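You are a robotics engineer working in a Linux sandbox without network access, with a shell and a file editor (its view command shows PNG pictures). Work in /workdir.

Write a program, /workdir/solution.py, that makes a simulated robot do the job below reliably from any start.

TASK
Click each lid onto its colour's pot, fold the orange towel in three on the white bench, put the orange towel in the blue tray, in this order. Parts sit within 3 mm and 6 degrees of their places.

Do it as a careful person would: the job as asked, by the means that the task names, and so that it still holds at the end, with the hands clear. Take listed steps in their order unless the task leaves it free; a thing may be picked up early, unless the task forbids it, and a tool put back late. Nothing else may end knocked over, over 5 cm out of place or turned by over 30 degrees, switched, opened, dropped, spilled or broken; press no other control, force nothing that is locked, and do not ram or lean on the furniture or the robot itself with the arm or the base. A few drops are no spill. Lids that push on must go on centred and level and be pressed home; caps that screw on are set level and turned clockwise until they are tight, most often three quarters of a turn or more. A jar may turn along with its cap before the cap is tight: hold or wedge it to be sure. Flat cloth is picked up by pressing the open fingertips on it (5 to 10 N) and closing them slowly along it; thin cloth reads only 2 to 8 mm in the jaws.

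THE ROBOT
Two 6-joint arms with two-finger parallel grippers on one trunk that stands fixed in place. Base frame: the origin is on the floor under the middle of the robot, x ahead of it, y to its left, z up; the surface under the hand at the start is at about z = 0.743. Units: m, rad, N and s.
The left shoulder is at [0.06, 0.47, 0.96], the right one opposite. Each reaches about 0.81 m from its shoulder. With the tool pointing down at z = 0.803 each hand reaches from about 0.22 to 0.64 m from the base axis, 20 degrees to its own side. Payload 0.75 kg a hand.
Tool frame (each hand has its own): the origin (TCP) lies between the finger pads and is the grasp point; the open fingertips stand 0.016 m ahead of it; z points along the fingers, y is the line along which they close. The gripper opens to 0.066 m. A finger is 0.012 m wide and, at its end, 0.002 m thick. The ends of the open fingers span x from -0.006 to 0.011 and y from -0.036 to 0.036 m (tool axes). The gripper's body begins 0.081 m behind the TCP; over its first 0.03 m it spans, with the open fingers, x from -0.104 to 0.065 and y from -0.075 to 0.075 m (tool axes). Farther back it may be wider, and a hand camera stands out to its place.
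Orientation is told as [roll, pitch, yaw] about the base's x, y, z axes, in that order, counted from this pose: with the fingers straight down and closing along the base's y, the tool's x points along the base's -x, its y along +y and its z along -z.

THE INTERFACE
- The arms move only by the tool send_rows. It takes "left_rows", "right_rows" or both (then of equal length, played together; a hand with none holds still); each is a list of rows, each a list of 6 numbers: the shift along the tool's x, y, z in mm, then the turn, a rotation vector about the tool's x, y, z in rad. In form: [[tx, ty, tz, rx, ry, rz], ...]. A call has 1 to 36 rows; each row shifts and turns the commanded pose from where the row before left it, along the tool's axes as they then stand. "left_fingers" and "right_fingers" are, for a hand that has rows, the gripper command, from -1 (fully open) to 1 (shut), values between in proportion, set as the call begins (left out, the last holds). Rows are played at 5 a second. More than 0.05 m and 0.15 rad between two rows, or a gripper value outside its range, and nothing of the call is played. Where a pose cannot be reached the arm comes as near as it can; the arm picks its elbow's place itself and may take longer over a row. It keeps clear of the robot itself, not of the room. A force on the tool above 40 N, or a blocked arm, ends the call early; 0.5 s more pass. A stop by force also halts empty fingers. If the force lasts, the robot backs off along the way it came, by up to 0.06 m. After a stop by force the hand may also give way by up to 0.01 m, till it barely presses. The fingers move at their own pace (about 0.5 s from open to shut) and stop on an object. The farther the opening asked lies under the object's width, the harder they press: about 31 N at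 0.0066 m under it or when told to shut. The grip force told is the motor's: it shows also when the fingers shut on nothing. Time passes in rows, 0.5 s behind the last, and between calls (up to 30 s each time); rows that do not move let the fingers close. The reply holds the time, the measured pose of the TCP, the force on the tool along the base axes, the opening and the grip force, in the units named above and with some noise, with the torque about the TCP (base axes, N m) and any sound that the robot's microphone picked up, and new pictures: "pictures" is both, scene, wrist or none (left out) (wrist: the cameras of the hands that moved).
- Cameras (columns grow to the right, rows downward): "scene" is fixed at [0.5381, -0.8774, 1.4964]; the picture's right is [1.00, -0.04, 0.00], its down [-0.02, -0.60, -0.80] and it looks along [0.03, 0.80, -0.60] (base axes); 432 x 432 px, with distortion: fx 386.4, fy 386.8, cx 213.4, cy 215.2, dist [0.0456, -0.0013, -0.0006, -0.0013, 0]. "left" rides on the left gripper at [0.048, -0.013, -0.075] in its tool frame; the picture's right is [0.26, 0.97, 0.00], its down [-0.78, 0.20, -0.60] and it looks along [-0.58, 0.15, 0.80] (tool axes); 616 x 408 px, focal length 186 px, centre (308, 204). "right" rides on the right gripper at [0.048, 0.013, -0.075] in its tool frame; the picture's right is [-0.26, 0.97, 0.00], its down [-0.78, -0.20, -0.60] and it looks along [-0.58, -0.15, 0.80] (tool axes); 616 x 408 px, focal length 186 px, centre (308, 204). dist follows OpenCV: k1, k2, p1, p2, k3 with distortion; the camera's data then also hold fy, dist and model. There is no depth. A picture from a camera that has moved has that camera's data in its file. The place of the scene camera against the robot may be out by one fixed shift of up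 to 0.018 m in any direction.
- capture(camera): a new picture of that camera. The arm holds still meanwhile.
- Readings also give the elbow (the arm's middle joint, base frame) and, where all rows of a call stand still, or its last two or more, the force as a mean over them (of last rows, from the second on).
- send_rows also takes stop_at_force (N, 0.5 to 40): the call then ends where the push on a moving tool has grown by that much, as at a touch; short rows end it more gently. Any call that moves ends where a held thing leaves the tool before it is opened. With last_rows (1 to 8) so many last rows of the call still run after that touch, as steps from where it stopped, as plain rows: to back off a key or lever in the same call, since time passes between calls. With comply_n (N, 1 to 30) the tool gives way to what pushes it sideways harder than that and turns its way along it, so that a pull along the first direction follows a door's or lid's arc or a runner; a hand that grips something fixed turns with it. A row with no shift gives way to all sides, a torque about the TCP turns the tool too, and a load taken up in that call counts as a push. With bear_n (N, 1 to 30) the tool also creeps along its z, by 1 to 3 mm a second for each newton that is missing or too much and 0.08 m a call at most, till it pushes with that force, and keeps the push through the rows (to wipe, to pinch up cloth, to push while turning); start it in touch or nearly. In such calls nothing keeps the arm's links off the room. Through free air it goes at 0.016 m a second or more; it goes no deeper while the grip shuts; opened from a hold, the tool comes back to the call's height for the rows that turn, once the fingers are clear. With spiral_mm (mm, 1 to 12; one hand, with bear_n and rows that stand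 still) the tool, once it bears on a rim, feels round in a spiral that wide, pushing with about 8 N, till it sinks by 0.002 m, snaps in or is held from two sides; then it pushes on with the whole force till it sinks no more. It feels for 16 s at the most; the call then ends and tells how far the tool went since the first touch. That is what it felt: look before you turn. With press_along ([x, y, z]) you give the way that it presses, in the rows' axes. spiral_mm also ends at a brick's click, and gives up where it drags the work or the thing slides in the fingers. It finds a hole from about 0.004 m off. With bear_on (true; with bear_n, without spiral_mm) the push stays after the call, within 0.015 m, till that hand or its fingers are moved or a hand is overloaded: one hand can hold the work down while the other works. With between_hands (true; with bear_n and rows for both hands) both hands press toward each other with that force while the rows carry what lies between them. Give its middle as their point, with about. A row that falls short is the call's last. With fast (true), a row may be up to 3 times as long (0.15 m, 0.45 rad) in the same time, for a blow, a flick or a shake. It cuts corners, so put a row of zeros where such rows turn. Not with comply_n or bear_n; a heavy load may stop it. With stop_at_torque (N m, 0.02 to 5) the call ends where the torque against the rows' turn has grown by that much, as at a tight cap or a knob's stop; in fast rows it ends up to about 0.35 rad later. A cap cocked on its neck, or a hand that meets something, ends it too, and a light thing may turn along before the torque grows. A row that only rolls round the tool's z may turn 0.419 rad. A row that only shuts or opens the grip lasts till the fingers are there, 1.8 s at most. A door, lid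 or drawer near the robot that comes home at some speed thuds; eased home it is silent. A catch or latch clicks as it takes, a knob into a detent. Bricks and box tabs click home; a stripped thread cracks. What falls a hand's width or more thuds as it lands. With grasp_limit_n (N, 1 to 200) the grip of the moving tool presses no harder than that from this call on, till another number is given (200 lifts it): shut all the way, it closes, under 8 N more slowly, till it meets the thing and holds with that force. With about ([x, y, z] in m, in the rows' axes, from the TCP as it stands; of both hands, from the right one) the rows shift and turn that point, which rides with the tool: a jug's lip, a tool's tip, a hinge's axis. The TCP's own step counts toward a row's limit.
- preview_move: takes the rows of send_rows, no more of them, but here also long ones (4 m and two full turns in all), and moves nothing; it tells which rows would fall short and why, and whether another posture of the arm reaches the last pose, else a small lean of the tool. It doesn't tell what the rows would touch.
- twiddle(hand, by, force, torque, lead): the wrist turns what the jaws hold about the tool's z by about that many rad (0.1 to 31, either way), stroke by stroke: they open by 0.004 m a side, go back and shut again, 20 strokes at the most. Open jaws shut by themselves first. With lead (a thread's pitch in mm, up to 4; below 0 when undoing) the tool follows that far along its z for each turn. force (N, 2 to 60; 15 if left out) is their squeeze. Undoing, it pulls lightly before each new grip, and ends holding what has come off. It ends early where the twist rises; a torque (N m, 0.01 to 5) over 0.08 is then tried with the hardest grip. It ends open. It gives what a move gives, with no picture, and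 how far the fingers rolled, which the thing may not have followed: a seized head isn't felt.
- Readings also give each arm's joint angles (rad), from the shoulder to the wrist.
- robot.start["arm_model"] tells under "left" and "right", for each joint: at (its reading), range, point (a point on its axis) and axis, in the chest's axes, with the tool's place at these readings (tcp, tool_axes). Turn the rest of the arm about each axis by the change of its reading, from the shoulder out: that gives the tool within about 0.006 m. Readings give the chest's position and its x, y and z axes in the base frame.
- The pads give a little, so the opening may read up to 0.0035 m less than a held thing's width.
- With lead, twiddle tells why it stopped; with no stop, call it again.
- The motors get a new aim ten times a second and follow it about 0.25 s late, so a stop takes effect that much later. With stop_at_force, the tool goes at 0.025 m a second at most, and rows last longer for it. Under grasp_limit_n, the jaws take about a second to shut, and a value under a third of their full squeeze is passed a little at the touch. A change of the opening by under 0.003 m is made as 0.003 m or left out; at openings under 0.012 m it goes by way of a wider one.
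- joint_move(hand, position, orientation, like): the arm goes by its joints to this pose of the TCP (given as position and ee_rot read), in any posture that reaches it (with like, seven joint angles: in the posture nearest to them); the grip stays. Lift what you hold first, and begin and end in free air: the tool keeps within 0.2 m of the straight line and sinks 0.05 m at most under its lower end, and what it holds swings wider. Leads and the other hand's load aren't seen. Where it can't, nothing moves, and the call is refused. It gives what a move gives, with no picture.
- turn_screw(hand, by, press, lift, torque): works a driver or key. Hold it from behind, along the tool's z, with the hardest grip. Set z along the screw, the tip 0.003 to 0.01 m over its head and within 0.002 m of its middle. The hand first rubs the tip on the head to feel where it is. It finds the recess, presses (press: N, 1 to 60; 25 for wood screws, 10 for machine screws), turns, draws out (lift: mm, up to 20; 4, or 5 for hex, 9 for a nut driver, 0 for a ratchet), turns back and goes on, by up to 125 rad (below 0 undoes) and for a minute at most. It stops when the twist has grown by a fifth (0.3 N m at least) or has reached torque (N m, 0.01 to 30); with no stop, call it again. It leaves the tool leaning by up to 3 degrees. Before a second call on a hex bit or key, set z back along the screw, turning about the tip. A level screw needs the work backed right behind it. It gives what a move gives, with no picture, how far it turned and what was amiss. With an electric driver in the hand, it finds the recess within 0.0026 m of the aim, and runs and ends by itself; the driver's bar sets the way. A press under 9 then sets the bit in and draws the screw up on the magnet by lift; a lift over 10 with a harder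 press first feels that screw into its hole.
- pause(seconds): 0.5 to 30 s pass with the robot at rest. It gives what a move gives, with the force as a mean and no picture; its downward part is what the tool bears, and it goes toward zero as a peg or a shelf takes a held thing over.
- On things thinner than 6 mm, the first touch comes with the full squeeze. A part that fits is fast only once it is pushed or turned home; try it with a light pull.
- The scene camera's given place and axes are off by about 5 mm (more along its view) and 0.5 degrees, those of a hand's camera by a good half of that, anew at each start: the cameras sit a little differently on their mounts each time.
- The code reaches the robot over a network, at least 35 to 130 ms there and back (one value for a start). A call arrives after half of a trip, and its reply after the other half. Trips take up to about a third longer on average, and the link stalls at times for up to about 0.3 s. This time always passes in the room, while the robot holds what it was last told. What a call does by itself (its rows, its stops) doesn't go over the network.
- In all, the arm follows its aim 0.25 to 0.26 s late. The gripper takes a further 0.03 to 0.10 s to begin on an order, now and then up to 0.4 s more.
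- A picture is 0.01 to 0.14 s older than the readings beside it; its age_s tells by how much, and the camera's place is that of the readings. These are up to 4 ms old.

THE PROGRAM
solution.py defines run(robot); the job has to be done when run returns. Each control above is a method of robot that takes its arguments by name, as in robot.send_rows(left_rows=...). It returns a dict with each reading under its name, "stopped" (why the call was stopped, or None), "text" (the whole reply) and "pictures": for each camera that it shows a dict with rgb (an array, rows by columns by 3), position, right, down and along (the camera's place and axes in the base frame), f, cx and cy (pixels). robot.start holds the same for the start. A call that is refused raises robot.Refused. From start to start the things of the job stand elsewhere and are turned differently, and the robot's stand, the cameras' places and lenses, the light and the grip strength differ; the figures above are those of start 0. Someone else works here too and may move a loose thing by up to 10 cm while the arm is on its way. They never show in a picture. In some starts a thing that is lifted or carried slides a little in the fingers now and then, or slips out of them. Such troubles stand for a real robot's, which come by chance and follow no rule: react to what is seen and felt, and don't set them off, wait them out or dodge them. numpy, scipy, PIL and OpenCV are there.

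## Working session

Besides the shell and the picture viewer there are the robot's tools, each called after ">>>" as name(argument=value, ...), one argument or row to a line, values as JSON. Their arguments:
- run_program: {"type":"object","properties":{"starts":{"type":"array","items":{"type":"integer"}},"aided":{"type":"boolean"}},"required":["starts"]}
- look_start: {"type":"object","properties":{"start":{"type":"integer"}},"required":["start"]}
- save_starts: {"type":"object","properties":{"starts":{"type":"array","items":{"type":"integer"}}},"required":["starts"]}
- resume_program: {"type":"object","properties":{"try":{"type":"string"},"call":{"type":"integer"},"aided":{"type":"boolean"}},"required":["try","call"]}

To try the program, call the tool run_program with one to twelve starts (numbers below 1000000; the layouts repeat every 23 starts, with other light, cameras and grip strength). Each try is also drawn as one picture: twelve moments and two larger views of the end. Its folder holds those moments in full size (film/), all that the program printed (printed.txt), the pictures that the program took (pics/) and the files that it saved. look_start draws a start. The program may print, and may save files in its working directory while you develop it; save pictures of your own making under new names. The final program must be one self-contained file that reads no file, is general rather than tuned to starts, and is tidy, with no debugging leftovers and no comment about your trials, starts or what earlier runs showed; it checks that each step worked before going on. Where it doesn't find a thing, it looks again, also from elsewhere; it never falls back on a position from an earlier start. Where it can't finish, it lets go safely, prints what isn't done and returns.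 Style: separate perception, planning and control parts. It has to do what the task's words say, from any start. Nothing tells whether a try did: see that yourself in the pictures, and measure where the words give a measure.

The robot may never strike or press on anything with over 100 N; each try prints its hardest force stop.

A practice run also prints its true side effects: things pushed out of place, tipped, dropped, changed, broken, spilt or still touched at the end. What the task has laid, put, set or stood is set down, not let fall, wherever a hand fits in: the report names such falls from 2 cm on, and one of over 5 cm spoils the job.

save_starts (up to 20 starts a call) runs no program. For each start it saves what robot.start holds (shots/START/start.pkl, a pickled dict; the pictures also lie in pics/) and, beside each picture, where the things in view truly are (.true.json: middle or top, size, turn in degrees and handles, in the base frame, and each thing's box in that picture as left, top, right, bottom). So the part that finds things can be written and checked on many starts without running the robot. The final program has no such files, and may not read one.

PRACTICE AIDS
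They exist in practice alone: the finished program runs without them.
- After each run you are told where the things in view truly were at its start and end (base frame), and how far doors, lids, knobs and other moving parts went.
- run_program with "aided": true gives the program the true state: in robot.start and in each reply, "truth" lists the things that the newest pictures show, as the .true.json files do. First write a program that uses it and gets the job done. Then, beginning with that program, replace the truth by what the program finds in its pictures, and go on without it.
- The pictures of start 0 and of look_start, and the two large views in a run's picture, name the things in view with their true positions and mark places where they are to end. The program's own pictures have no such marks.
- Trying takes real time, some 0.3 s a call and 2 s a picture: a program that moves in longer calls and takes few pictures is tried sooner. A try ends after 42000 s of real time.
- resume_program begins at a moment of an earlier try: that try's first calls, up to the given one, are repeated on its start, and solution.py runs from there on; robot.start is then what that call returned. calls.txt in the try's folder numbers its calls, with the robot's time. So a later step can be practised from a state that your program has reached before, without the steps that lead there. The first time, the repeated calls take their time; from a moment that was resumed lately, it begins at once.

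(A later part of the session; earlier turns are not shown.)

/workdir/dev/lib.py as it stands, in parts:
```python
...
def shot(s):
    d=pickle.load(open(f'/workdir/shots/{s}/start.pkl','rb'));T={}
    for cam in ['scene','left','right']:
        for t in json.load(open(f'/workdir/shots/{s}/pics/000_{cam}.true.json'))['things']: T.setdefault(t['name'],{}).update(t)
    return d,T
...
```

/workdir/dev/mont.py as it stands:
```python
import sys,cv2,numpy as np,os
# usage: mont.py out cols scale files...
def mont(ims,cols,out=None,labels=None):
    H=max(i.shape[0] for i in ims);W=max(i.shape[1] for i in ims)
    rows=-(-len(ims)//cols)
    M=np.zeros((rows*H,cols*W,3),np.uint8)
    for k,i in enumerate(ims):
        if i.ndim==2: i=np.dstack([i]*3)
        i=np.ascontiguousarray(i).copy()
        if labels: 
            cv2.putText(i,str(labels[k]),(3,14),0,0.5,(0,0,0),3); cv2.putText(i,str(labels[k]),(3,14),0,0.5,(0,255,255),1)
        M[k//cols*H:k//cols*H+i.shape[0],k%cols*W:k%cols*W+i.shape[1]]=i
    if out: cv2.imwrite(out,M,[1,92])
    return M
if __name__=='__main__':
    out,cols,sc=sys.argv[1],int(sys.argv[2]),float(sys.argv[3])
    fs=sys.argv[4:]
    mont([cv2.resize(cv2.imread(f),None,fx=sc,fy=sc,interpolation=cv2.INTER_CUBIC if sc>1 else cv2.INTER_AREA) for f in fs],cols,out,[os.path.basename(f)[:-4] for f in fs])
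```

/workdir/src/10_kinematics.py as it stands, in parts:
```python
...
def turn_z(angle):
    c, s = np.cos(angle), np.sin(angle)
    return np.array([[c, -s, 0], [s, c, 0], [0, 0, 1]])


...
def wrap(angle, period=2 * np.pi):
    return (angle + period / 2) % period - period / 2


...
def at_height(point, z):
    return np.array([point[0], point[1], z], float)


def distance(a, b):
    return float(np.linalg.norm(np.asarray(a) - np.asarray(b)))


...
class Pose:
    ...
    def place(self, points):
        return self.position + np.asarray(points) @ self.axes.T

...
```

```bash
cd /workdir/dev && cat >> lib.py <<'E'
import os
SHOTS=sorted(int(s) for s in os.listdir('/workdir/shots'))
def true_tray(T):
    t=T['blue tray'];c=t.get('centre') or t['top'];return Pose(at_height(c,t['foot_top_z'][0] if 'foot_top_z' in t else t['top'][2]-.004),turn_z(wrap(np.radians(t['yaw']+90),np.pi)))
def true_bench(T):
    t=true_tray(T);return Pose(t.place([.12,.37,0]),t.axes)
E
python - <<'E'
from lib import *
import collections
D=collections.defaultdict(list);dev=0
for s in SHOTS:
    d,T=shot(s)
    if 'blue tray' not in T: print('no tray',s);continue
    b=true_bench(T)
    if 'white bench' in T: dev=max(dev,distance(b.position,T['white bench']['top']))
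    D[s%23].append((s,tuple((b.position[:2]*100).round().astype(int).tolist())))
print(dev)
for k in range(23):
    c=collections.defaultdict(list)
    for s,p in D[k]: c[p].append(s)
    print(k,dict(c))
E
```

```text
0.003853431315223515
0 {(57, 16): [0, 46, 115, 138, 184, 207], (57, 31): [161]}
1 {(60, 8): [1, 116, 139, 162, 185, 208]}
2 {(57, 2): [2, 117, 140, 163, 186, 209]}
3 {(58, 5): [3, 118, 141, 164, 187, 210]}
4 {(60, 3): [4, 119, 142, 165, 188, 211]}
5 {(57, 0): [5, 120, 143, 166, 189, 212]}
6 {(60, 2): [6, 213], (50, -49): [121, 144, 167, 190]}
7 {(61, 1): [7, 122, 145, 168, 191, 214]}
8 {(58, 5): [8, 100, 123, 146, 169, 192, 215]}
9 {(57, -3): [9, 101, 124, 147, 170, 193, 216]}
10 {(57, 4): [10, 102, 125, 171, 194, 217], (57, 14): [148]}
11 {(58, -1): [11, 103, 126, 149, 172, 195]}
12 {(66, -2): [12, 150], (59, 29): [35], (57, 9): [104, 127], (62, 3): [173, 196]}
13 {(59, 11): [13, 105, 128, 151, 174, 197]}
14 {(56, 6): [14, 106, 129, 152, 175, 198]}
15 {(60, 7): [15, 130], (59, 7): [107, 176], (59, 2): [153], (58, 2): [199]}
16 {(59, 8): [16, 108, 131, 154, 177, 200]}
17 {(58, 9): [17, 109, 132, 155, 201], (63, 3): [178]}
18 {(62, 5): [18, 179, 202], (56, 1): [110, 133, 156]}
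19 {(60, 9): [19, 111, 134, 157, 180, 203]}
20 {(57, 6): [20, 112, 135, 158, 181, 204]}
21 {(58, 0): [21, 113, 159, 182, 205], (63, 0): [136]}
22 {(55, 37): [22, 137, 160, 183, 206], (60, 32): [114]}
```

```bash
cd /workdir && wc -l src/*.py && ls dev runs | head -150
```

```text
    27 src/00_head.py
   166 src/10_kinematics.py
   138 src/20_camera.py
   151 src/30_fitting.py
   203 src/40_things.py
   216 src/43_towel.py
    87 src/45_survey.py
   119 src/55_planning.py
   194 src/57_cloth_planning.py
   220 src/60_control.py
    63 src/65_lookout.py
   251 src/70_lids.py
   177 src/75_hands.py
  2012 total
dev:
basic.py
blockgeo.py
cal.pkl
ed.py
exp1.py
exp10.py
exp2.py
exp3.py
exp4.py
exp5.py
exp6.py
exp7.py
exp8.py
exp9.py
fing.py
fing2.py
fitkin.py
fric.py
hues.py
lib.py
mont.py
montage.py
plot.py
pv.py
stiff.py
t.py
t2.py
t_bench.py
t_bench2.py
t_cal.py
t_cal2.py
t_cal3.py
t_geo.py
t_hem.py
t_hook.py
t_ideal.py
t_job.py
t_lid.py
t_model.py
t_plan.py
t_play.py
t_replay.py
t_spot.py
t_towel.py
t_track.py
t_track2.py
t_tray.py
t_tw0.py
tab.py
towel_trace.py
towels.pkl
trace.py
tv.py
tw.py
tw2.py

runs:
002_start1
004_start0
005_start0
005_start1
005_start10
005_start2
006_start6
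007_start10
007_start19
007_start3
008_start0
008_start2
009_start0
009_start2
010_start0
011_start0
011_start15
011_start4
012_start1
012_start14
012_start3
012_start4
013_start1
013_start10
013_start11
013_start15
013_start16
013_start2
013_start3
013_start4
013_start5
013_start6
013_start8
013_start9
014_start10
014_start12
014_start15
014_start22
014_start4
014_start5
014_start7
014_start8
015_start15
015_start2
015_start5
016_start10
016_start12
016_start15
016_start19
016_start22
016_start4
016_start5
016_start7
017_start23
017_start27
017_start30
017_start33
017_start36
017_start37
017_start41
017_start44
018_start0
018_start10
018_start12
018_start14
018_start18
018_start19
018_start2
018_start21
018_start4
018_start5
018_start7
018_start9
019_start0
019_start1
019_start10
019_start12
019_start15
019_start18
019_start20
019_start21
019_start22
019_start3
019_start4
019_start9
020_start15
020_start21
020_start25
020_start28
020_start32
020_start35
020_start45
```

```bash
cd /workdir && cat src/00_head.py src/10_kinematics.py src/20_camera.py src/30_fitting.py
```

```text
import copy
import itertools
from dataclasses import dataclass
from typing import Callable

import cv2
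import numpy as np
from scipy import ndimage
from scipy.linalg import block_diag
from scipy.spatial.transform import Rotation

NOMINAL_BENCH_Z, BENCH_HALF = 0.743, np.array([0.35, 0.6])

HUES = {"red": (-3, 17), "orange": (31, 17), "yellow": (58, 19), "green": (132, 28), "blue": (224, 22),
        "purple": (292, 28)}
LID_COLOURS = ("red", "yellow", "green", "blue", "purple")

LID_RADIUS, LID_HEIGHT = 0.0243, 0.016
POT_RIM_RADIUS, POT_RIM_WIDTH, POT_HEIGHT = 0.02025, 0.002, 0.054
POT_SPOTS = 0.055 * np.array([[0, 0, 0], [1, 1, 0], [-1, 1, 0], [-1, -1, 0], [1, -1, 0]])
SEATED_LID_TOP = 0.057
BLOCK_HALF, BLOCK_THICKNESS = np.array([0.085, 0.085]), 0.0175
TRAY_HALF, TRAY_HEIGHT, TRAY_FLOOR, TRAY_FOOT_INSET = np.array([0.184, 0.104]), 0.035, 0.004, 0.004
TOWEL_LENGTH, TOWEL_WIDTH, TOWEL_DIAGONAL, STRIPE_INSET = 0.38, 0.29, 0.478, 0.033
TIP_INSET = 0.014


# ======================================================================================
# Geometry and arm kinematics
# ======================================================================================

UP = np.array([0.0, 0.0, 1.0])
FINGERS_DOWN = np.diag([-1.0, 1.0, -1.0])


def unit(v):
    v = np.asarray(v, float)
    return v / np.maximum(np.linalg.norm(v, axis=-1, keepdims=True), 1e-12)


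def turn(vector):
    return cv2.Rodrigues(np.asarray(vector, float).reshape(3))[0]


def turn_vector(matrix):
    return Rotation.from_matrix(matrix).as_rotvec()


def turn_y(angle):
    c, s = np.cos(angle), np.sin(angle)
    return np.array([[c, 0, s], [0, 1, 0], [-s, 0, c]])


def turn_z(angle):
    c, s = np.cos(angle), np.sin(angle)
    return np.array([[c, -s, 0], [s, c, 0], [0, 0, 1]])


def turn_between(a, b):
    """The smallest rotation that takes direction a to direction b."""
    a, b = unit(a), unit(b)
    axis = np.cross(a, b)
    return turn(unit(axis) * np.arctan2(np.linalg.norm(axis), a @ b))


def wrap(angle, period=2 * np.pi):
    return (angle + period / 2) % period - period / 2


def heading(v):
    return float(np.arctan2(v[1], v[0]))


def direction(angle):
    return np.array([np.cos(angle), np.sin(angle)])


def across(v):
    return np.stack([-v[..., 1], v[..., 0]], -1)


def at_height(point, z):
    return np.array([point[0], point[1], z], float)


def distance(a, b):
    return float(np.linalg.norm(np.asarray(a) - np.asarray(b)))


@dataclass
class Pose:
    position: np.ndarray
    axes: np.ndarray

    def __iter__(self):
        return iter((self.position, self.axes))

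    def place(self, points):
        return self.position + np.asarray(points) @ self.axes.T

    def local(self, points):
        return (np.asarray(points) - self.position) @ self.axes

    def carry(self, inner):
        return Pose(self.place(inner.position), self.axes @ inner.axes)

    def relative(self, other):
        return Pose(self.local(other.position), self.axes.T @ other.axes)

    def shifted(self, shift):
        return Pose(self.position + shift, self.axes)

    def raised(self, height):
        return self.shifted(UP * height)

    def toward(self, other, share):
        return Pose(self.position + share * (other.position - self.position),
                    self.axes @ turn(share * turn_vector(self.axes.T @ other.axes)))


ORIGIN = Pose(np.zeros(3), np.eye(3))


def span(a, b):
    """The length of the move between two poses; a turn counts as the shift that takes as long."""
    return max(distance(a.position, b.position), 0.333 * np.linalg.norm(turn_vector(a.axes.T @ b.axes)), 1e-6)


class Kinematics:
    """A six-joint arm with a spherical wrist; the left arm mirrors the right one."""

    UPPER_ARM, ELBOW_OFFSET, FOREARM, HAND = 0.3, 0.05955, 0.3, 0.1998
    KINK = np.arctan2(ELBOW_OFFSET, UPPER_ARM)

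    def __init__(self, side, model, chest):
        self.side = side
        self.shoulder = np.round(np.array(chest) + model["point"][1], 3)
        self.limits = np.delete(np.array(model["range"]), 2, axis=0)

    def frames(self, q):
        """Joint axes, points on them, and the tool's position and axes."""
        s = -self.side
        upper = turn_z(s * q[0]) @ turn_y(q[1])
        elbow = self.shoulder + upper @ [self.ELBOW_OFFSET, 0, self.UPPER_ARM]
        fore = upper @ turn_y(q[2]) @ turn_z(s * q[3])
        wrist = elbow + fore[:, 2] * self.FOREARM
        tool = fore @ turn_y(q[4]) @ turn_z(s * q[5])
        axes = np.array([s * UP, upper[:, 1], upper[:, 1], s * fore[:, 2], fore[:, 1], s * tool[:, 2]])
        points = np.array([self.shoulder, self.shoulder, elbow, wrist, wrist, wrist])
        return axes, points, wrist + tool[:, 2] * self.HAND, tool

    def forward(self, q):
        return self.frames(q)[2:]

    def jacobian(self, q):
        axes, points, tcp, _ = self.frames(q)
        return np.vstack([np.cross(axes, tcp - points).T, axes.T])

    def stretch(self, position, axes):
        return distance(position - axes[:, 2] * self.HAND, self.shoulder)

    def inverse(self, position, axes):
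        """Joint angles with the elbow up and the wrist bent down."""
        s = -self.side
        w = position - axes[:, 2] * self.HAND - self.shoulder
        a, b = np.hypot(self.UPPER_ARM, self.ELBOW_OFFSET), self.FOREARM
        bend = np.arccos(np.clip((w @ w - a * a - b * b) / (2 * a * b), -1, 1))
        lift = np.arctan2(np.hypot(w[0], w[1]), w[2]) - np.arctan2(b * np.sin(bend), a + b * np.cos(bend))
        hand = (turn_z(heading(w)) @ turn_y(lift + bend)).T @ axes
        return np.array([s * heading(w), lift - self.KINK, bend + self.KINK, s * heading(hand[:, 2]),
                         np.arccos(np.clip(hand[2, 2], -1, 1)), s * np.arctan2(hand[2, 1], -hand[2, 0])])

    def true_pose(self, reading, errors):
        """Where the tool is when it is read at a pose; `errors` are an angle for each joint and one shift."""
        return Pose(*self.forward(self.inverse(*reading.shifted(errors[6:])) + errors[:6]))

    def reading_at(self, q, errors):
        return Pose(*self.forward(q - errors[:6])).shifted(-errors[6:])

    def within_reach(self, q):
        """The nearest joint angles that keep off the joints' ends and leave the elbow bent."""
        low = np.maximum(self.limits[:, 0] + 0.02, [-np.inf, -np.inf, self.KINK + 0.12, -np.inf, -np.inf, -np.inf])
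        return np.clip(q, low, self.limits[:, 1] - 0.02)

    def effort(self, tool):
        """Zero at an easy pose; it grows toward a joint's end, a straight elbow or a straight wrist."""
        q = self.inverse(*tool)
        beyond = self.stretch(*tool) - np.hypot(self.UPPER_ARM, self.ELBOW_OFFSET) - self.FOREARM
        bend = q[2] - self.KINK - 10 * max(beyond, 0)
        margin = min(np.min(q - self.limits[:, 0]), np.min(self.limits[:, 1] - q), bend - 0.2, q[4] - 0.15)
        return 20 * max(0.1 - margin, 0) + 2 * max(0.6 - bend, 0) + max(0.45 - q[4], 0)


# ======================================================================================
# Perception: pictures and colours
# ======================================================================================

class Picture:
    """One picture with its camera model and white-balanced colours."""

    def __init__(self, data, usual_white=None):
        self.rgb = np.asarray(data["rgb"], np.float32)
        self.position = np.array(data["position"], float)
        self.axes = Rotation.from_matrix(np.column_stack([data["right"], data["down"], data["along"]])).as_matrix()
        self.focal = np.array([data["f"], data.get("fy", data["f"])], float)
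        self.centre = np.array([data["cx"], data["cy"]], float) - 0.5
        self.dist = np.array(data.get("dist", np.zeros(5)), float)
        self.white = self.bench_colour() if usual_white is None else usual_white * self.exposure(usual_white)
        self.colour = np.minimum(self.rgb / self.white, 255 / self.white.max()).astype(np.float32)
        self.hidden = np.zeros(self.rgb.shape[:2], np.float32)
        self.camera, self.mounting = None, None

    def bench_colour(self):
        """The colour that the white bench has in this picture."""
        x, y = np.meshgrid(np.linspace(0.33, 0.85, 60), np.linspace(-0.2, 0.55, 80))
        pixels = self.project(np.stack([x, y, np.full_like(x, NOMINAL_BENCH_Z)], -1).reshape(-1, 3))
        values = sample(self.rgb, pixels[self.shows(pixels)])
        floor = values.min(1)
        values = values[floor >= 0.7 * np.percentile(floor, 92)]
        unclipped = values[values.max(1) < 250]
        tint = np.median(unit(unclipped if len(unclipped) > 30 else values), axis=0)
        return tint * np.median(np.linalg.norm(values, axis=1))

    def exposure(self, usual_white):
        """How much brighter than usual the white things are in this picture."""
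        colour = np.minimum(self.rgb[::3, ::3] / usual_white, 255 / usual_white.max())
        floor = colour.min(-1)
        greys = floor[(floor > 0.8 * colour.max(-1)) & (floor > 0.65 * np.percentile(floor, 98))]
        return float(np.clip(np.percentile(greys, 70), 0.45, 1.6)) if len(greys) > 100 else 1.0

    def project(self, points):
        local = (np.asarray(points) - self.position) @ self.axes
        xy = local[..., :2] / np.maximum(local[..., 2:], 1e-3)
        if self.dist.any():
            k1, k2, p1, p2, k3 = self.dist
            x, y = np.clip(xy[..., 0], -1.5, 1.5), np.clip(xy[..., 1], -1.5, 1.5)
            r2 = x * x + y * y
            gain = 1 + r2 * (k1 + r2 * (k2 + r2 * k3))
            xy = np.stack([x * gain + 2 * p1 * x * y + p2 * (r2 + 2 * x * x),
                           y * gain + 2 * p2 * x * y + p1 * (r2 + 2 * y * y)], -1)
        return xy * self.focal + self.centre

    def rays(self, pixels):
        xy = (np.asarray(pixels, float) - self.centre) / self.focal
        if self.dist.any():
            xy = cv2.undistortPoints(xy.reshape(-1, 1, 2), np.eye(3), self.dist).reshape(xy.shape)
        return unit(np.concatenate([xy, np.ones_like(xy[..., :1])], -1) @ self.axes.T)

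    def on_plane(self, pixels, point, normal=UP):
        rays = self.rays(pixels)
        reach = (np.asarray(point) - self.position) @ normal / np.minimum(rays @ normal, -1e-3)
        return self.position + rays * reach[..., None]

    def shows(self, pixels, border=1):
        size = np.array(self.rgb.shape[1::-1])
        return np.all((pixels >= border) & (pixels <= size - 1 - border), axis=-1)

    def sees(self, points):
        pixels = self.project(points)
        return self.shows(pixels, 5) & (sample(self.hidden, pixels) < 0.01)

    def hiding(self, mask):
        """The same picture with more of it counted as hidden."""
        other = copy.copy(self)
        other.hidden = np.maximum(self.hidden, mask)
        return other


def sample(image, pixels):
    """Interpolated image values at an array of (column, row) places; zero outside."""
    pixels = np.asarray(pixels, np.float32)
    flat = np.clip(pixels.reshape(-1, 2), -1e4, 1e4)
    grid = np.concatenate([flat, np.zeros((1024 - len(flat) % 1024, 2), np.float32)]).reshape(-1, 1024, 2)
    values = cv2.remap(image, grid, None, cv2.INTER_LINEAR, borderMode=cv2.BORDER_CONSTANT)
    return values.reshape((-1,) + image.shape[2:])[:len(flat)].reshape(pixels.shape[:-1] + image.shape[2:])


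def hsv(colour):
    """Hue in degrees, saturation and value of an array of colours."""
    flat = np.ascontiguousarray(colour, np.float32).reshape(-1, 1, 3)
    return np.moveaxis(cv2.cvtColor(flat, cv2.COLOR_RGB2HSV).reshape(colour.shape), -1, 0)


def has_hue(colour, name, least_saturation=0.3, least_value=0.2):
    hue, saturation, value = hsv(colour)
    middle, width = HUES[name]
    return (np.abs(wrap(hue - middle, 360)) < width) & (saturation > least_saturation) & (value > least_value)


def purity(colour, name):
    """How purely each pixel shows a hue, whatever its brightness; zero on anything grey."""
    pure = cv2.cvtColor(np.float32([[[HUES[name][0] % 360, 1, 1]]]), cv2.COLOR_HSV2RGB)[0, 0]
    return np.maximum(colour @ unit(pure - pure.mean()).astype(np.float32) / (colour.max(-1) + 0.1), 0)


def disc(radius):
    return cv2.getStructuringElement(cv2.MORPH_ELLIPSE, (2 * int(round(radius)) + 1,) * 2)


def morph(mask, operation, radius):
    return cv2.morphologyEx(mask.astype(np.uint8), operation, disc(radius)) > 0


def regions(mask, least_area=1):
    """The connected parts of a mask, largest first."""
    count, labels, stats, _ = cv2.connectedComponentsWithStats(mask.astype(np.uint8))
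    order = sorted(range(1, count), key=lambda k: -stats[k, cv2.CC_STAT_AREA])
    return [labels == k for k in order if stats[k, cv2.CC_STAT_AREA] >= least_area]


class TopView:
    """A picture redrawn from straight above for things at one height; columns run along x, rows along y."""

    def __init__(self, picture, z, low=(0.15, -0.7), high=(1.0, 1.05), cell=0.002):
        self.low, self.cell, self.z = np.array(low, float), cell, z
        x, y = np.meshgrid(*[a + cell * np.arange(round((b - a) / cell)) for a, b in zip(low, high)])
        self.grid = np.stack([x, y], -1)
        pixels = picture.project(np.stack([x, y, np.full_like(x, z)], -1))
        self.colour = sample(picture.colour, pixels)
        self.seen = sample(1 - picture.hidden, pixels) > 0.99

    def place(self, cells):
        return self.low + np.asarray(cells, float) * self.cell

    def cells(self, places):
        return (np.asarray(places, float)[..., :2] - self.low) / self.cell

    def at(self, image, places):
        return sample(np.asarray(image, np.float32), self.cells(places))


# ======================================================================================
# Perception: fitting known outlines to a picture
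# ======================================================================================

LOOSE = [0.04, 0.04, 0.03, 0.08, 0.08, 0.08]
LEVEL = [0.04, 0.04, 0.004, 0.007, 0.007, 0.1]
PERCHED = [0.01, 0.01, 0.004, 0.15, 0.15, 0.001]
IN_HAND = [0.004, 0.004, 0.004, 0.05, 0.05, 0.001]


@dataclass
class Contour:
    """Points on an outline in the thing's own frame, and the detector that finds them in a picture."""
    points: np.ndarray
    tangents: np.ndarray
    outward: np.ndarray
    detect: Callable

    def part(self, chosen):
        return Contour(self.points[chosen], self.tangents[chosen], self.outward[chosen], self.detect)


@dataclass
class Fit(Pose):
    """A fitted pose, its covariance, and for each contour how many of its points were confirmed."""
    covariance: np.ndarray = None
    support: np.ndarray = None


def peak_of(response, steps):
    """For each row, the place and height of its highest inner peak."""
    inner = response[:, 1:-1]
    peaks = np.where((inner >= response[:, :-2]) & (inner >= response[:, 2:]), inner, 0)
    rows, k = np.arange(len(response)), peaks.argmax(1)
    before, top, after = response[rows, k], response[rows, k + 1], response[rows, k + 2]
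    between = np.clip(0.5 * (after - before) / np.maximum(2 * top - before - after, 1e-9), -0.5, 0.5)
    return steps[k + 1] + between * (steps[1] - steps[0]), peaks[rows, k]


def step_detector(picture, channel, least, hidden=None):
    """Finds where a channel falls off most steeply outward, and there the place where the two colours mix evenly."""
    smooth = cv2.GaussianBlur(np.asarray(channel, np.float32), (0, 0), 0.8)
    clear = 1 - (picture.hidden if hidden is None else np.maximum(picture.hidden, hidden))

    def detect(pixels, normals, reach, _):
        steps = np.arange(-reach, reach + 0.01, 0.5)
        line = pixels[:, None] + normals[:, None] * steps[:, None]
        fall = sample(smooth, line - 1.5 * normals[:, None]) - sample(smooth, line + 1.5 * normals[:, None])
        offsets, strength = peak_of(fall, steps)
        edges = pixels + normals * offsets[:, None]
        profile = sample(picture.colour, edges[:, None] + normals[:, None] * np.linspace(-2.25, 2.25, 10)[:, None])
        profile = profile - profile[:, -1:]
        inside = np.sum(profile * profile[:, :1], -1) / (np.sum(profile[:, :1] ** 2, -1) + 1e-6)
        offsets = offsets + np.clip(0.5 * np.clip(inside, 0, 1).sum(1) - 2.5, -1, 1)
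        return offsets, (strength > least) & (sample(clear, edges) > 0.99)
    return detect


def ridge_detector(channel, hidden, width, least):
    """Finds the middle of a bright line of the given width in metres."""
    smooth = cv2.GaussianBlur(np.asarray(channel, np.float32), (0, 0), 0.7)

    def detect(pixels, normals, reach, pixels_per_metre):
        steps = np.arange(-reach, reach + 0.01, 0.5)
        line = pixels[:, None] + normals[:, None] * steps[:, None]
        side = (normals * np.maximum(width * pixels_per_metre, 2.0)[:, None])[:, None]
        middle = (sample(smooth, line - side / 4) + sample(smooth, line) + sample(smooth, line + side / 4)) / 3
        rise = middle - np.maximum(sample(smooth, line - side), sample(smooth, line + side))
        offsets, strength = peak_of(middle * (ndimage.maximum_filter1d(rise, 3) > least), steps)
        return offsets, (strength > 0) & (sample(1 - hidden, pixels + normals * offsets[:, None]) > 0.99)
    return detect


def match_contour(picture, contour, pose, reach):
    """Edge pixels found near a contour, their normals, and which of them count."""
    points = pose.place(contour.points)
    pixels = picture.project(points)
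    tangents = picture.project(points + 1e-4 * contour.tangents @ pose.axes.T) - pixels
    normals = unit(tangents[:, ::-1] * [1, -1])
    scale = np.sum((picture.project(points + 1e-4 * contour.outward @ pose.axes.T) - pixels) * normals, 1) / 1e-4
    normals *= np.sign(scale)[:, None]
    offsets, found = contour.detect(pixels, normals, reach, np.abs(scale))
    edges = pixels + normals * offsets[:, None]
    return edges, normals, found & picture.shows(edges, 5)


def search_reaches(picture, guess, doubt):
    """Search ranges in pixels that narrow from the guess's uncertainty in metres to the edge's own blur."""
    return np.geomspace(np.clip(doubt * picture.focal[0] / distance(guess.position, picture.position), 5, 45), 2.5, 7)


def fit_outline(picture, shape, guess, spread, reaches, least_support):
    """Moves a rigid shape from a guessed pose onto the edges in a picture; None if too few edges agree.

    `shape` gives the contours as seen from a viewpoint in the thing's frame, `spread` is the guess's
    uncertainty (three shifts, three turns) and `reaches` are the search ranges of the rounds in pixels.
    """
    pose = Fit(guess.position.copy(), guess.axes.copy())
    prior = np.diag(1 / np.square(spread))
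    for reach in reaches:
        contours = [contour for contour in shape(pose.local(picture.position)) if len(contour.points)]
        edges, normals, found = map(np.concatenate, zip(*[match_contour(picture, c, pose, reach) for c in contours]))
        model = np.concatenate([c.points for c in contours])
        scale = max(reach / 5, 0.6)
        for _ in range(4):
            points = pose.place(model)
            pixels = picture.project(points)
            miss = np.sum((pixels - edges) * normals, 1)
            slope = np.stack([np.sum((picture.project(points + 1e-5 * e) - pixels) * normals, 1) / 1e-5
                              for e in np.eye(3)], 1)
            jacobian = np.hstack([slope, np.cross(points - pose.position, slope)])
            weighted = jacobian.T * (found / (1 + (miss / scale) ** 2) / (2 * scale) ** 2)
            strayed = np.r_[pose.position - guess.position, turn_vector(pose.axes @ guess.axes.T)]
            pose.covariance = np.linalg.inv(weighted @ jacobian + prior)
            change = -pose.covariance @ (weighted @ miss + prior @ strayed)
            pose.position, pose.axes = pose.position + change[:3], turn(change[3:]) @ pose.axes
    confirmed = np.split(found & (np.abs(miss) < 1.5), np.cumsum([len(c.points) for c in contours])[:-1])
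    pose.support = np.array([part.sum() for part in confirmed])
    return pose if pose.support.sum() >= max(least_support, 0.5 * picture.sees(points).sum()) else None


def circle(radius, count=48):
    """Points and outward directions round a level circle."""
    angles = np.linspace(0, 2 * np.pi, count, endpoint=False)
    outward = np.stack([np.cos(angles), np.sin(angles), np.zeros(count)], 1)
    return outward * radius, outward


def ring(centre, radius, detect):
    points, outward = circle(radius)
    return Contour(centre + points, np.cross(UP, outward), outward, detect)


def rectangle(half, count=24, corner=0.02):
    """Points and outward directions along the sides of a level rectangle, without its corners."""
    points, outward = [], []
    for normal in ([1, 0, 0], [0, 1, 0], [-1, 0, 0], [0, -1, 0]):
        along = np.cross(UP, normal) * (at_height(half, 0) - corner)
        points.append(at_height(half, 0) * normal + np.linspace(-1, 1, count)[:, None] * along)
        outward.append(np.tile(np.array(normal, float), (count, 1)))
    return np.concatenate(points), np.concatenate(outward)


def prism_contour(base, height, viewpoint, detect, foot_inset=0.0):
    """The silhouette of an upright prism: its foot where a wall faces the viewer, else its top."""
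    points, outward = base
    faces_away = np.sum((viewpoint - points - UP * height) * (outward * height - UP * foot_inset), 1) < 0
    return Contour(points + np.where(faces_away[:, None], UP * height, -foot_inset * outward), np.cross(UP, outward),
                   outward, detect)
```

```bash
cd /workdir && cat src/40_things.py
```

```text
# ======================================================================================
# Perception: the fingers, the tray, the pot block and the lids
# ======================================================================================

FINGER_EDGES = (((-0.002, 0.0331, 0.012), (-0.0186, 0.0368, -0.045), (-1, -1, 0)),
                ((0.0015, 0.0328, 0.016), (0.0075, 0.0328, 0.016), (0, -1, 1)),
                ((0.0095, 0.0355, 0.013), (0.0172, 0.0469, -0.02), (1, 0, 0)))
FINGER_BODY = np.array([(-0.001, 0, 0.016), (0.009, 0, 0.016), (0.009, 0.002, 0.016), (0.023, 0.022, -0.044),
                        (0.023, 0.003, -0.044), (-0.024, 0.004, -0.064), (0.024, 0.003, -0.066),
                        (0.025, 0.05, -0.066), (-0.024, 0.05, -0.066)])


def mounted_picture(picture, tool, opening):
    """A hand's picture given in the tool frame, with the camera's true place found from the open fingers."""
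    picture.position, picture.axes = tool.relative(picture)
    detect = step_detector(picture, -np.minimum(picture.colour.max(-1), 0.7), 0.08)
    contours = [Contour(np.linspace(a, b, 14) * side, np.tile(unit(np.subtract(b, a)) * side, (14, 1)),
                        np.tile(unit(outward) * side, (14, 1)), detect)
                for a, b, outward in FINGER_EDGES for side in ([1, 1, 1], [1, -1, 1])]
    fit = fit_outline(picture, lambda _: contours, ORIGIN, [0.004] * 6, (30, 20, 10, 5, 3), 58)
    if fit:
        picture.position, picture.axes = fit.relative(picture)
    return picture.hiding(finger_mask(picture, ORIGIN, opening))


def finger_mask(picture, tool, opening):
    """The pixels that the hand's own fingers cover."""
    mask = np.zeros(picture.rgb.shape[:2], np.uint8)
    for side in ([1, 1, 1], [1, -1, 1]):
        pixels = picture.project(tool.place((FINGER_BODY + [0, opening / 2, 0]) * side))
        cv2.fillConvexPoly(mask, cv2.convexHull(np.clip(pixels, -2e4, 2e4).round().astype(np.int32)), 1)
    return morph(mask, cv2.MORPH_DILATE, 3).astype(np.float32)


def lid_mask(picture, lid, margin):
    mask = np.zeros(picture.rgb.shape[:2], np.uint8)
    points = np.concatenate([circle(LID_RADIUS + margin)[0] + UP * z for z in (-margin / 2, LID_HEIGHT + margin)])
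    cv2.fillConvexPoly(mask, cv2.convexHull(picture.project(lid.place(points)).round().astype(np.int32)), 1)
    return mask.astype(np.float32)


def spot_bench(picture):
    """A rough pose of the bench: the rectangle of its size that is white inside and not outside."""
    view = TopView(picture, NOMINAL_BENCH_Z, low=(0.0, -0.9), high=(1.2, 1.3), cell=0.01)
    white = np.where(view.seen, (view.colour.min(-1) > 0.72) & (hsv(view.colour)[1] < 0.15), 0.4).astype(np.float32)
    inner = np.round(2 * BENCH_HALF / view.cell).astype(int) | 1
    best = (0.0, None)
    for yaw in np.arange(-20.0, 21):
        straighten = cv2.getRotationMatrix2D((white.shape[1] / 2, white.shape[0] / 2), yaw, 1)
        straight = cv2.warpAffine(white, straighten, white.shape[::-1], borderValue=0.4) - 0.4
        small, same, large = (cv2.boxFilter(straight, -1, tuple((inner + more).tolist()), normalize=False)
                              for more in (-10, 0, 10))
        score = 2 * same - small - large
        if score.max() > best[0]:
            row, column = np.unravel_index(score.argmax(), score.shape)
            centre = view.place(cv2.invertAffineTransform(straighten) @ [column, row, 1])
            best = (score.max(), Pose(at_height(centre, NOMINAL_BENCH_Z), turn_z(np.radians(yaw))))
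    return best[1]


def fit_bench(picture, guess, doubt):
    vivid = morph(np.ptp(picture.colour, axis=-1) > 0.33, cv2.MORPH_DILATE, 3)
    detect = step_detector(picture, np.clip(picture.colour.min(-1), 0.45, 0.9), 0.08, vivid)
    points, outward = rectangle(BENCH_HALF, 90)
    contours = [Contour(points, np.cross(UP, outward), outward, detect)]
    return fit_outline(picture, lambda _: contours, guess, LOOSE, search_reaches(picture, guess, doubt), 50)


def spot_tray(picture, bench_z):
    """A rough pose of the tray, if the picture shows nearly all of it."""
    view = TopView(picture, bench_z + TRAY_HEIGHT / 2, cell=0.003)
    blue = morph(has_hue(view.colour, "blue", 0.35, 0.3), cv2.MORPH_OPEN, 2)
    for region in regions(blue, 2 * TRAY_HALF.prod() / view.cell ** 2):
        centre, sides, angle = cv2.minAreaRect(view.grid[region].astype(np.float32))
        if np.allclose(sorted(sides), 2 * TRAY_HALF[::-1], atol=0.07):
            return Pose(at_height(centre, bench_z), turn_z(wrap(np.radians(angle + 90 * (sides[0] < sides[1])), np.pi)))
    return None


def fit_tray(picture, guess, doubt):
    detect = step_detector(picture, np.clip(purity(picture.colour, "blue"), 0.1, 0.28), 0.08)
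    base = rectangle(TRAY_HALF)
    return fit_outline(picture, lambda viewpoint: [prism_contour(base, TRAY_HEIGHT, viewpoint, detect, TRAY_FOOT_INSET)],
                       guess, LOOSE, search_reaches(picture, guess, doubt), 40)


def spot_block(picture, bench_z):
    """A rough pose of the block: the five colours in the pots' pattern, on dark wood."""
    view = TopView(picture, bench_z + POT_HEIGHT - 0.008, cell=0.004)
    layers = np.stack([cv2.blur((has_hue(view.colour, name, 0.42, 0.28) & view.seen).astype(np.float32), (7, 7))
                       for name in LID_COLOURS], -1)
    layers = np.maximum(np.sqrt(np.abs(layers)), 0.3 * ~view.seen[..., None])
    wood = cv2.blur(((view.colour.max(-1) < 0.6) & view.seen).astype(np.float32), (35, 35))
    best = (0.0, None)
    for yaw in np.radians(np.arange(0, 90, 5)):
        shifts = np.round(POT_SPOTS @ turn_z(yaw).T / view.cell).astype(int)
        at_spots = np.stack([np.roll(layers, -shift[1::-1], (0, 1)) for shift in shifts])
        score = np.minimum(at_spots.max(0).mean(-1), at_spots.max(-1).mean(0)) * np.minimum(0.5 + 2 * wood, 1)
        if score.max() > best[0]:
            centre = view.grid[np.unravel_index(score.argmax(), score.shape)]
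            best = (score.max(), Pose(at_height(centre, bench_z), turn_z(yaw)))
    return best[1] if best[0] > 0.47 else None


def fit_block(picture, guess, doubt, lids, spread=LOOSE):
    """The block by its outline and, for each pot, its white rim or the top of the lid named in `lids`."""
    value = picture.colour.min(-1)
    vivid = morph(np.ptp(picture.colour, axis=-1) > 0.3, cv2.MORPH_DILATE, 3)
    edge = step_detector(picture, -np.minimum(value, 0.7), 0.1, vivid)
    mouth = step_detector(picture, -np.minimum(value, 0.7), 0.1)
    rim = ridge_detector(value, picture.hidden, POT_RIM_WIDTH, 0.07)
    tops = {pot: step_detector(picture, purity(picture.colour, name), 0.1) for pot, name in lids.items()}

    def pot_contour(pot, viewpoint):
        spot = POT_SPOTS[pot]
        if pot in tops:
            top = ring(at_height(spot, SEATED_LID_TOP), LID_RADIUS - 0.0004, tops[pot])
            return top.part(np.sum((viewpoint - top.points) * top.outward, 1) < 0)
        if distance(viewpoint, at_height(spot, POT_HEIGHT)) < 0.17:
            return ring(at_height(spot, POT_HEIGHT), POT_RIM_RADIUS - POT_RIM_WIDTH / 2, mouth)
        return ring(at_height(spot, POT_HEIGHT), POT_RIM_RADIUS, rim)

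    def shape(viewpoint):
        outline = prism_contour(rectangle(BLOCK_HALF, 24, 0.006), BLOCK_THICKNESS, viewpoint, edge)
        rising = (viewpoint - outline.points) / (viewpoint - outline.points)[:, 2:]
        sight_lines = outline.points + np.linspace(0, POT_HEIGHT - BLOCK_THICKNESS, 5)[:, None, None] * rising
        past_pots = np.linalg.norm((sight_lines[:, :, None] - POT_SPOTS)[..., :2], axis=-1).min((0, 2)) > LID_RADIUS
        return [pot_contour(pot, viewpoint) for pot in range(len(POT_SPOTS))] + [outline.part(past_pots)]
    return fit_outline(picture, shape, guess, spread, search_reaches(picture, guess, doubt), 25)


def pot_colours(picture, block):
    """For each lid colour, how much of each pot's mouth shows that colour."""
    mouth = np.concatenate([circle(radius, 16)[0] for radius in (0.004, 0.009, 0.014)])
    pixels = picture.project(block.place(POT_SPOTS[:, None] + mouth + UP * (POT_HEIGHT - 0.003)))
    colour, seen = sample(picture.colour, pixels), sample(1 - picture.hidden, pixels)
    return np.array([(has_hue(colour, name) * seen).mean(1) for name in LID_COLOURS])


def shows_rim(picture, block, pot):
    """Whether a pot's white rim can be seen, so that it has no lid on."""
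    rings = [circle(radius, 24)[0] for radius in POT_RIM_RADIUS + np.linspace(-0.0015, 0.0015, 5)]
    centre = at_height(POT_SPOTS[pot], POT_HEIGHT)
    rim, inside = (sample(picture.colour, picture.project(block.place(centre + points))).min(-1)
                   for points in (np.array(rings), circle(0.015, 24)[0]))
    return np.mean(rim.max(0) > inside + 0.15) > 0.5


def assign_pots(picture, block):
    """Which pot has which colour, if at least four of them show theirs."""
    shares, names = pot_colours(picture, block), range(len(LID_COLOURS))
    pots = max(itertools.permutations(names), key=lambda order: shares[names, order].sum())
    return dict(zip(LID_COLOURS, pots)) if np.sum(shares[names, pots] > 0.3) >= 4 else None


def spot_lid(picture, name, bench, tray, block):
    """A rough place of a lid that lies loose on the bench."""
    view = TopView(picture, bench.position[2] + LID_HEIGHT * 0.6)
    masks = [morph(has_hue(view.colour, name, least, 0.3) & view.seen, cv2.MORPH_OPEN, 5) for least in (0.25, 0.14)]
    full = np.pi * (LID_RADIUS / view.cell) ** 2
    best = (0.0, None)
    for region in itertools.chain(*[regions(mask, 0.45 * full) for mask in masks]):
        places = view.grid[region]
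        centre = at_height(places.mean(0), bench.position[2])
        if len(places) > 2.4 * full or np.ptp(places, axis=0).max() > 0.095 or hides(picture, block, centre + UP * 0.01):
            continue
        if outside(bench, BENCH_HALF, centre) > -0.012 or outside(tray, TRAY_HALF, centre) < 0.02:
            continue
        around = view.at(view.colour, centre + circle(0.045)[0])
        on_white = np.mean((around.min(-1) > 0.45) & (hsv(around)[1] < 0.22))
        score = on_white * min(len(places) / full, 1) * purity(view.colour[region], name).mean()
        if on_white > 0.25 and score > best[0]:
            best = (score, centre)
    return best[1]


def hides(picture, block, point):
    """Whether the block with its pots stands between the camera and a point."""
    if block is None:
        return False
    solids = [at_height(BLOCK_HALF, 0) * np.sign(POT_SPOTS[1:])]
    solids += [np.concatenate([circle(LID_RADIUS, 12)[0] + at_height(spot, z) for z in (0.01, 0.065)])
               for spot in POT_SPOTS]
    pixel = tuple(map(float, picture.project(point)))
    return any(cv2.pointPolygonTest(cv2.convexHull(picture.project(block.place(solid)).astype(np.float32)), pixel,
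                                    False) >= 0 for solid in solids)


def clutter_under_fingers(picture, tool):
    """The share of the ground round the open fingertips that shows something other than the bench."""
    spots = np.concatenate([tool.place(FINGERTIP + [0, side * 0.041, 0]) + circle(0.009, 8)[0] for side in (1, -1)])
    _, saturation, value = hsv(sample(picture.colour, picture.project(spots)))
    return float(np.mean(picture.sees(spots) & ((saturation > 0.25) | (value < 0.35))))


def fit_lid(picture, name, guess, doubt, spread=LEVEL):
    """The pose of a lid, by the middle of its underside."""
    detect = step_detector(picture, purity(picture.colour, name), 0.08)
    base = circle(LID_RADIUS, 64)
    return fit_outline(picture, lambda viewpoint: [prism_contour(base, LID_HEIGHT, viewpoint, detect)],
                       guess, spread, search_reaches(picture, guess, doubt), 18)
```

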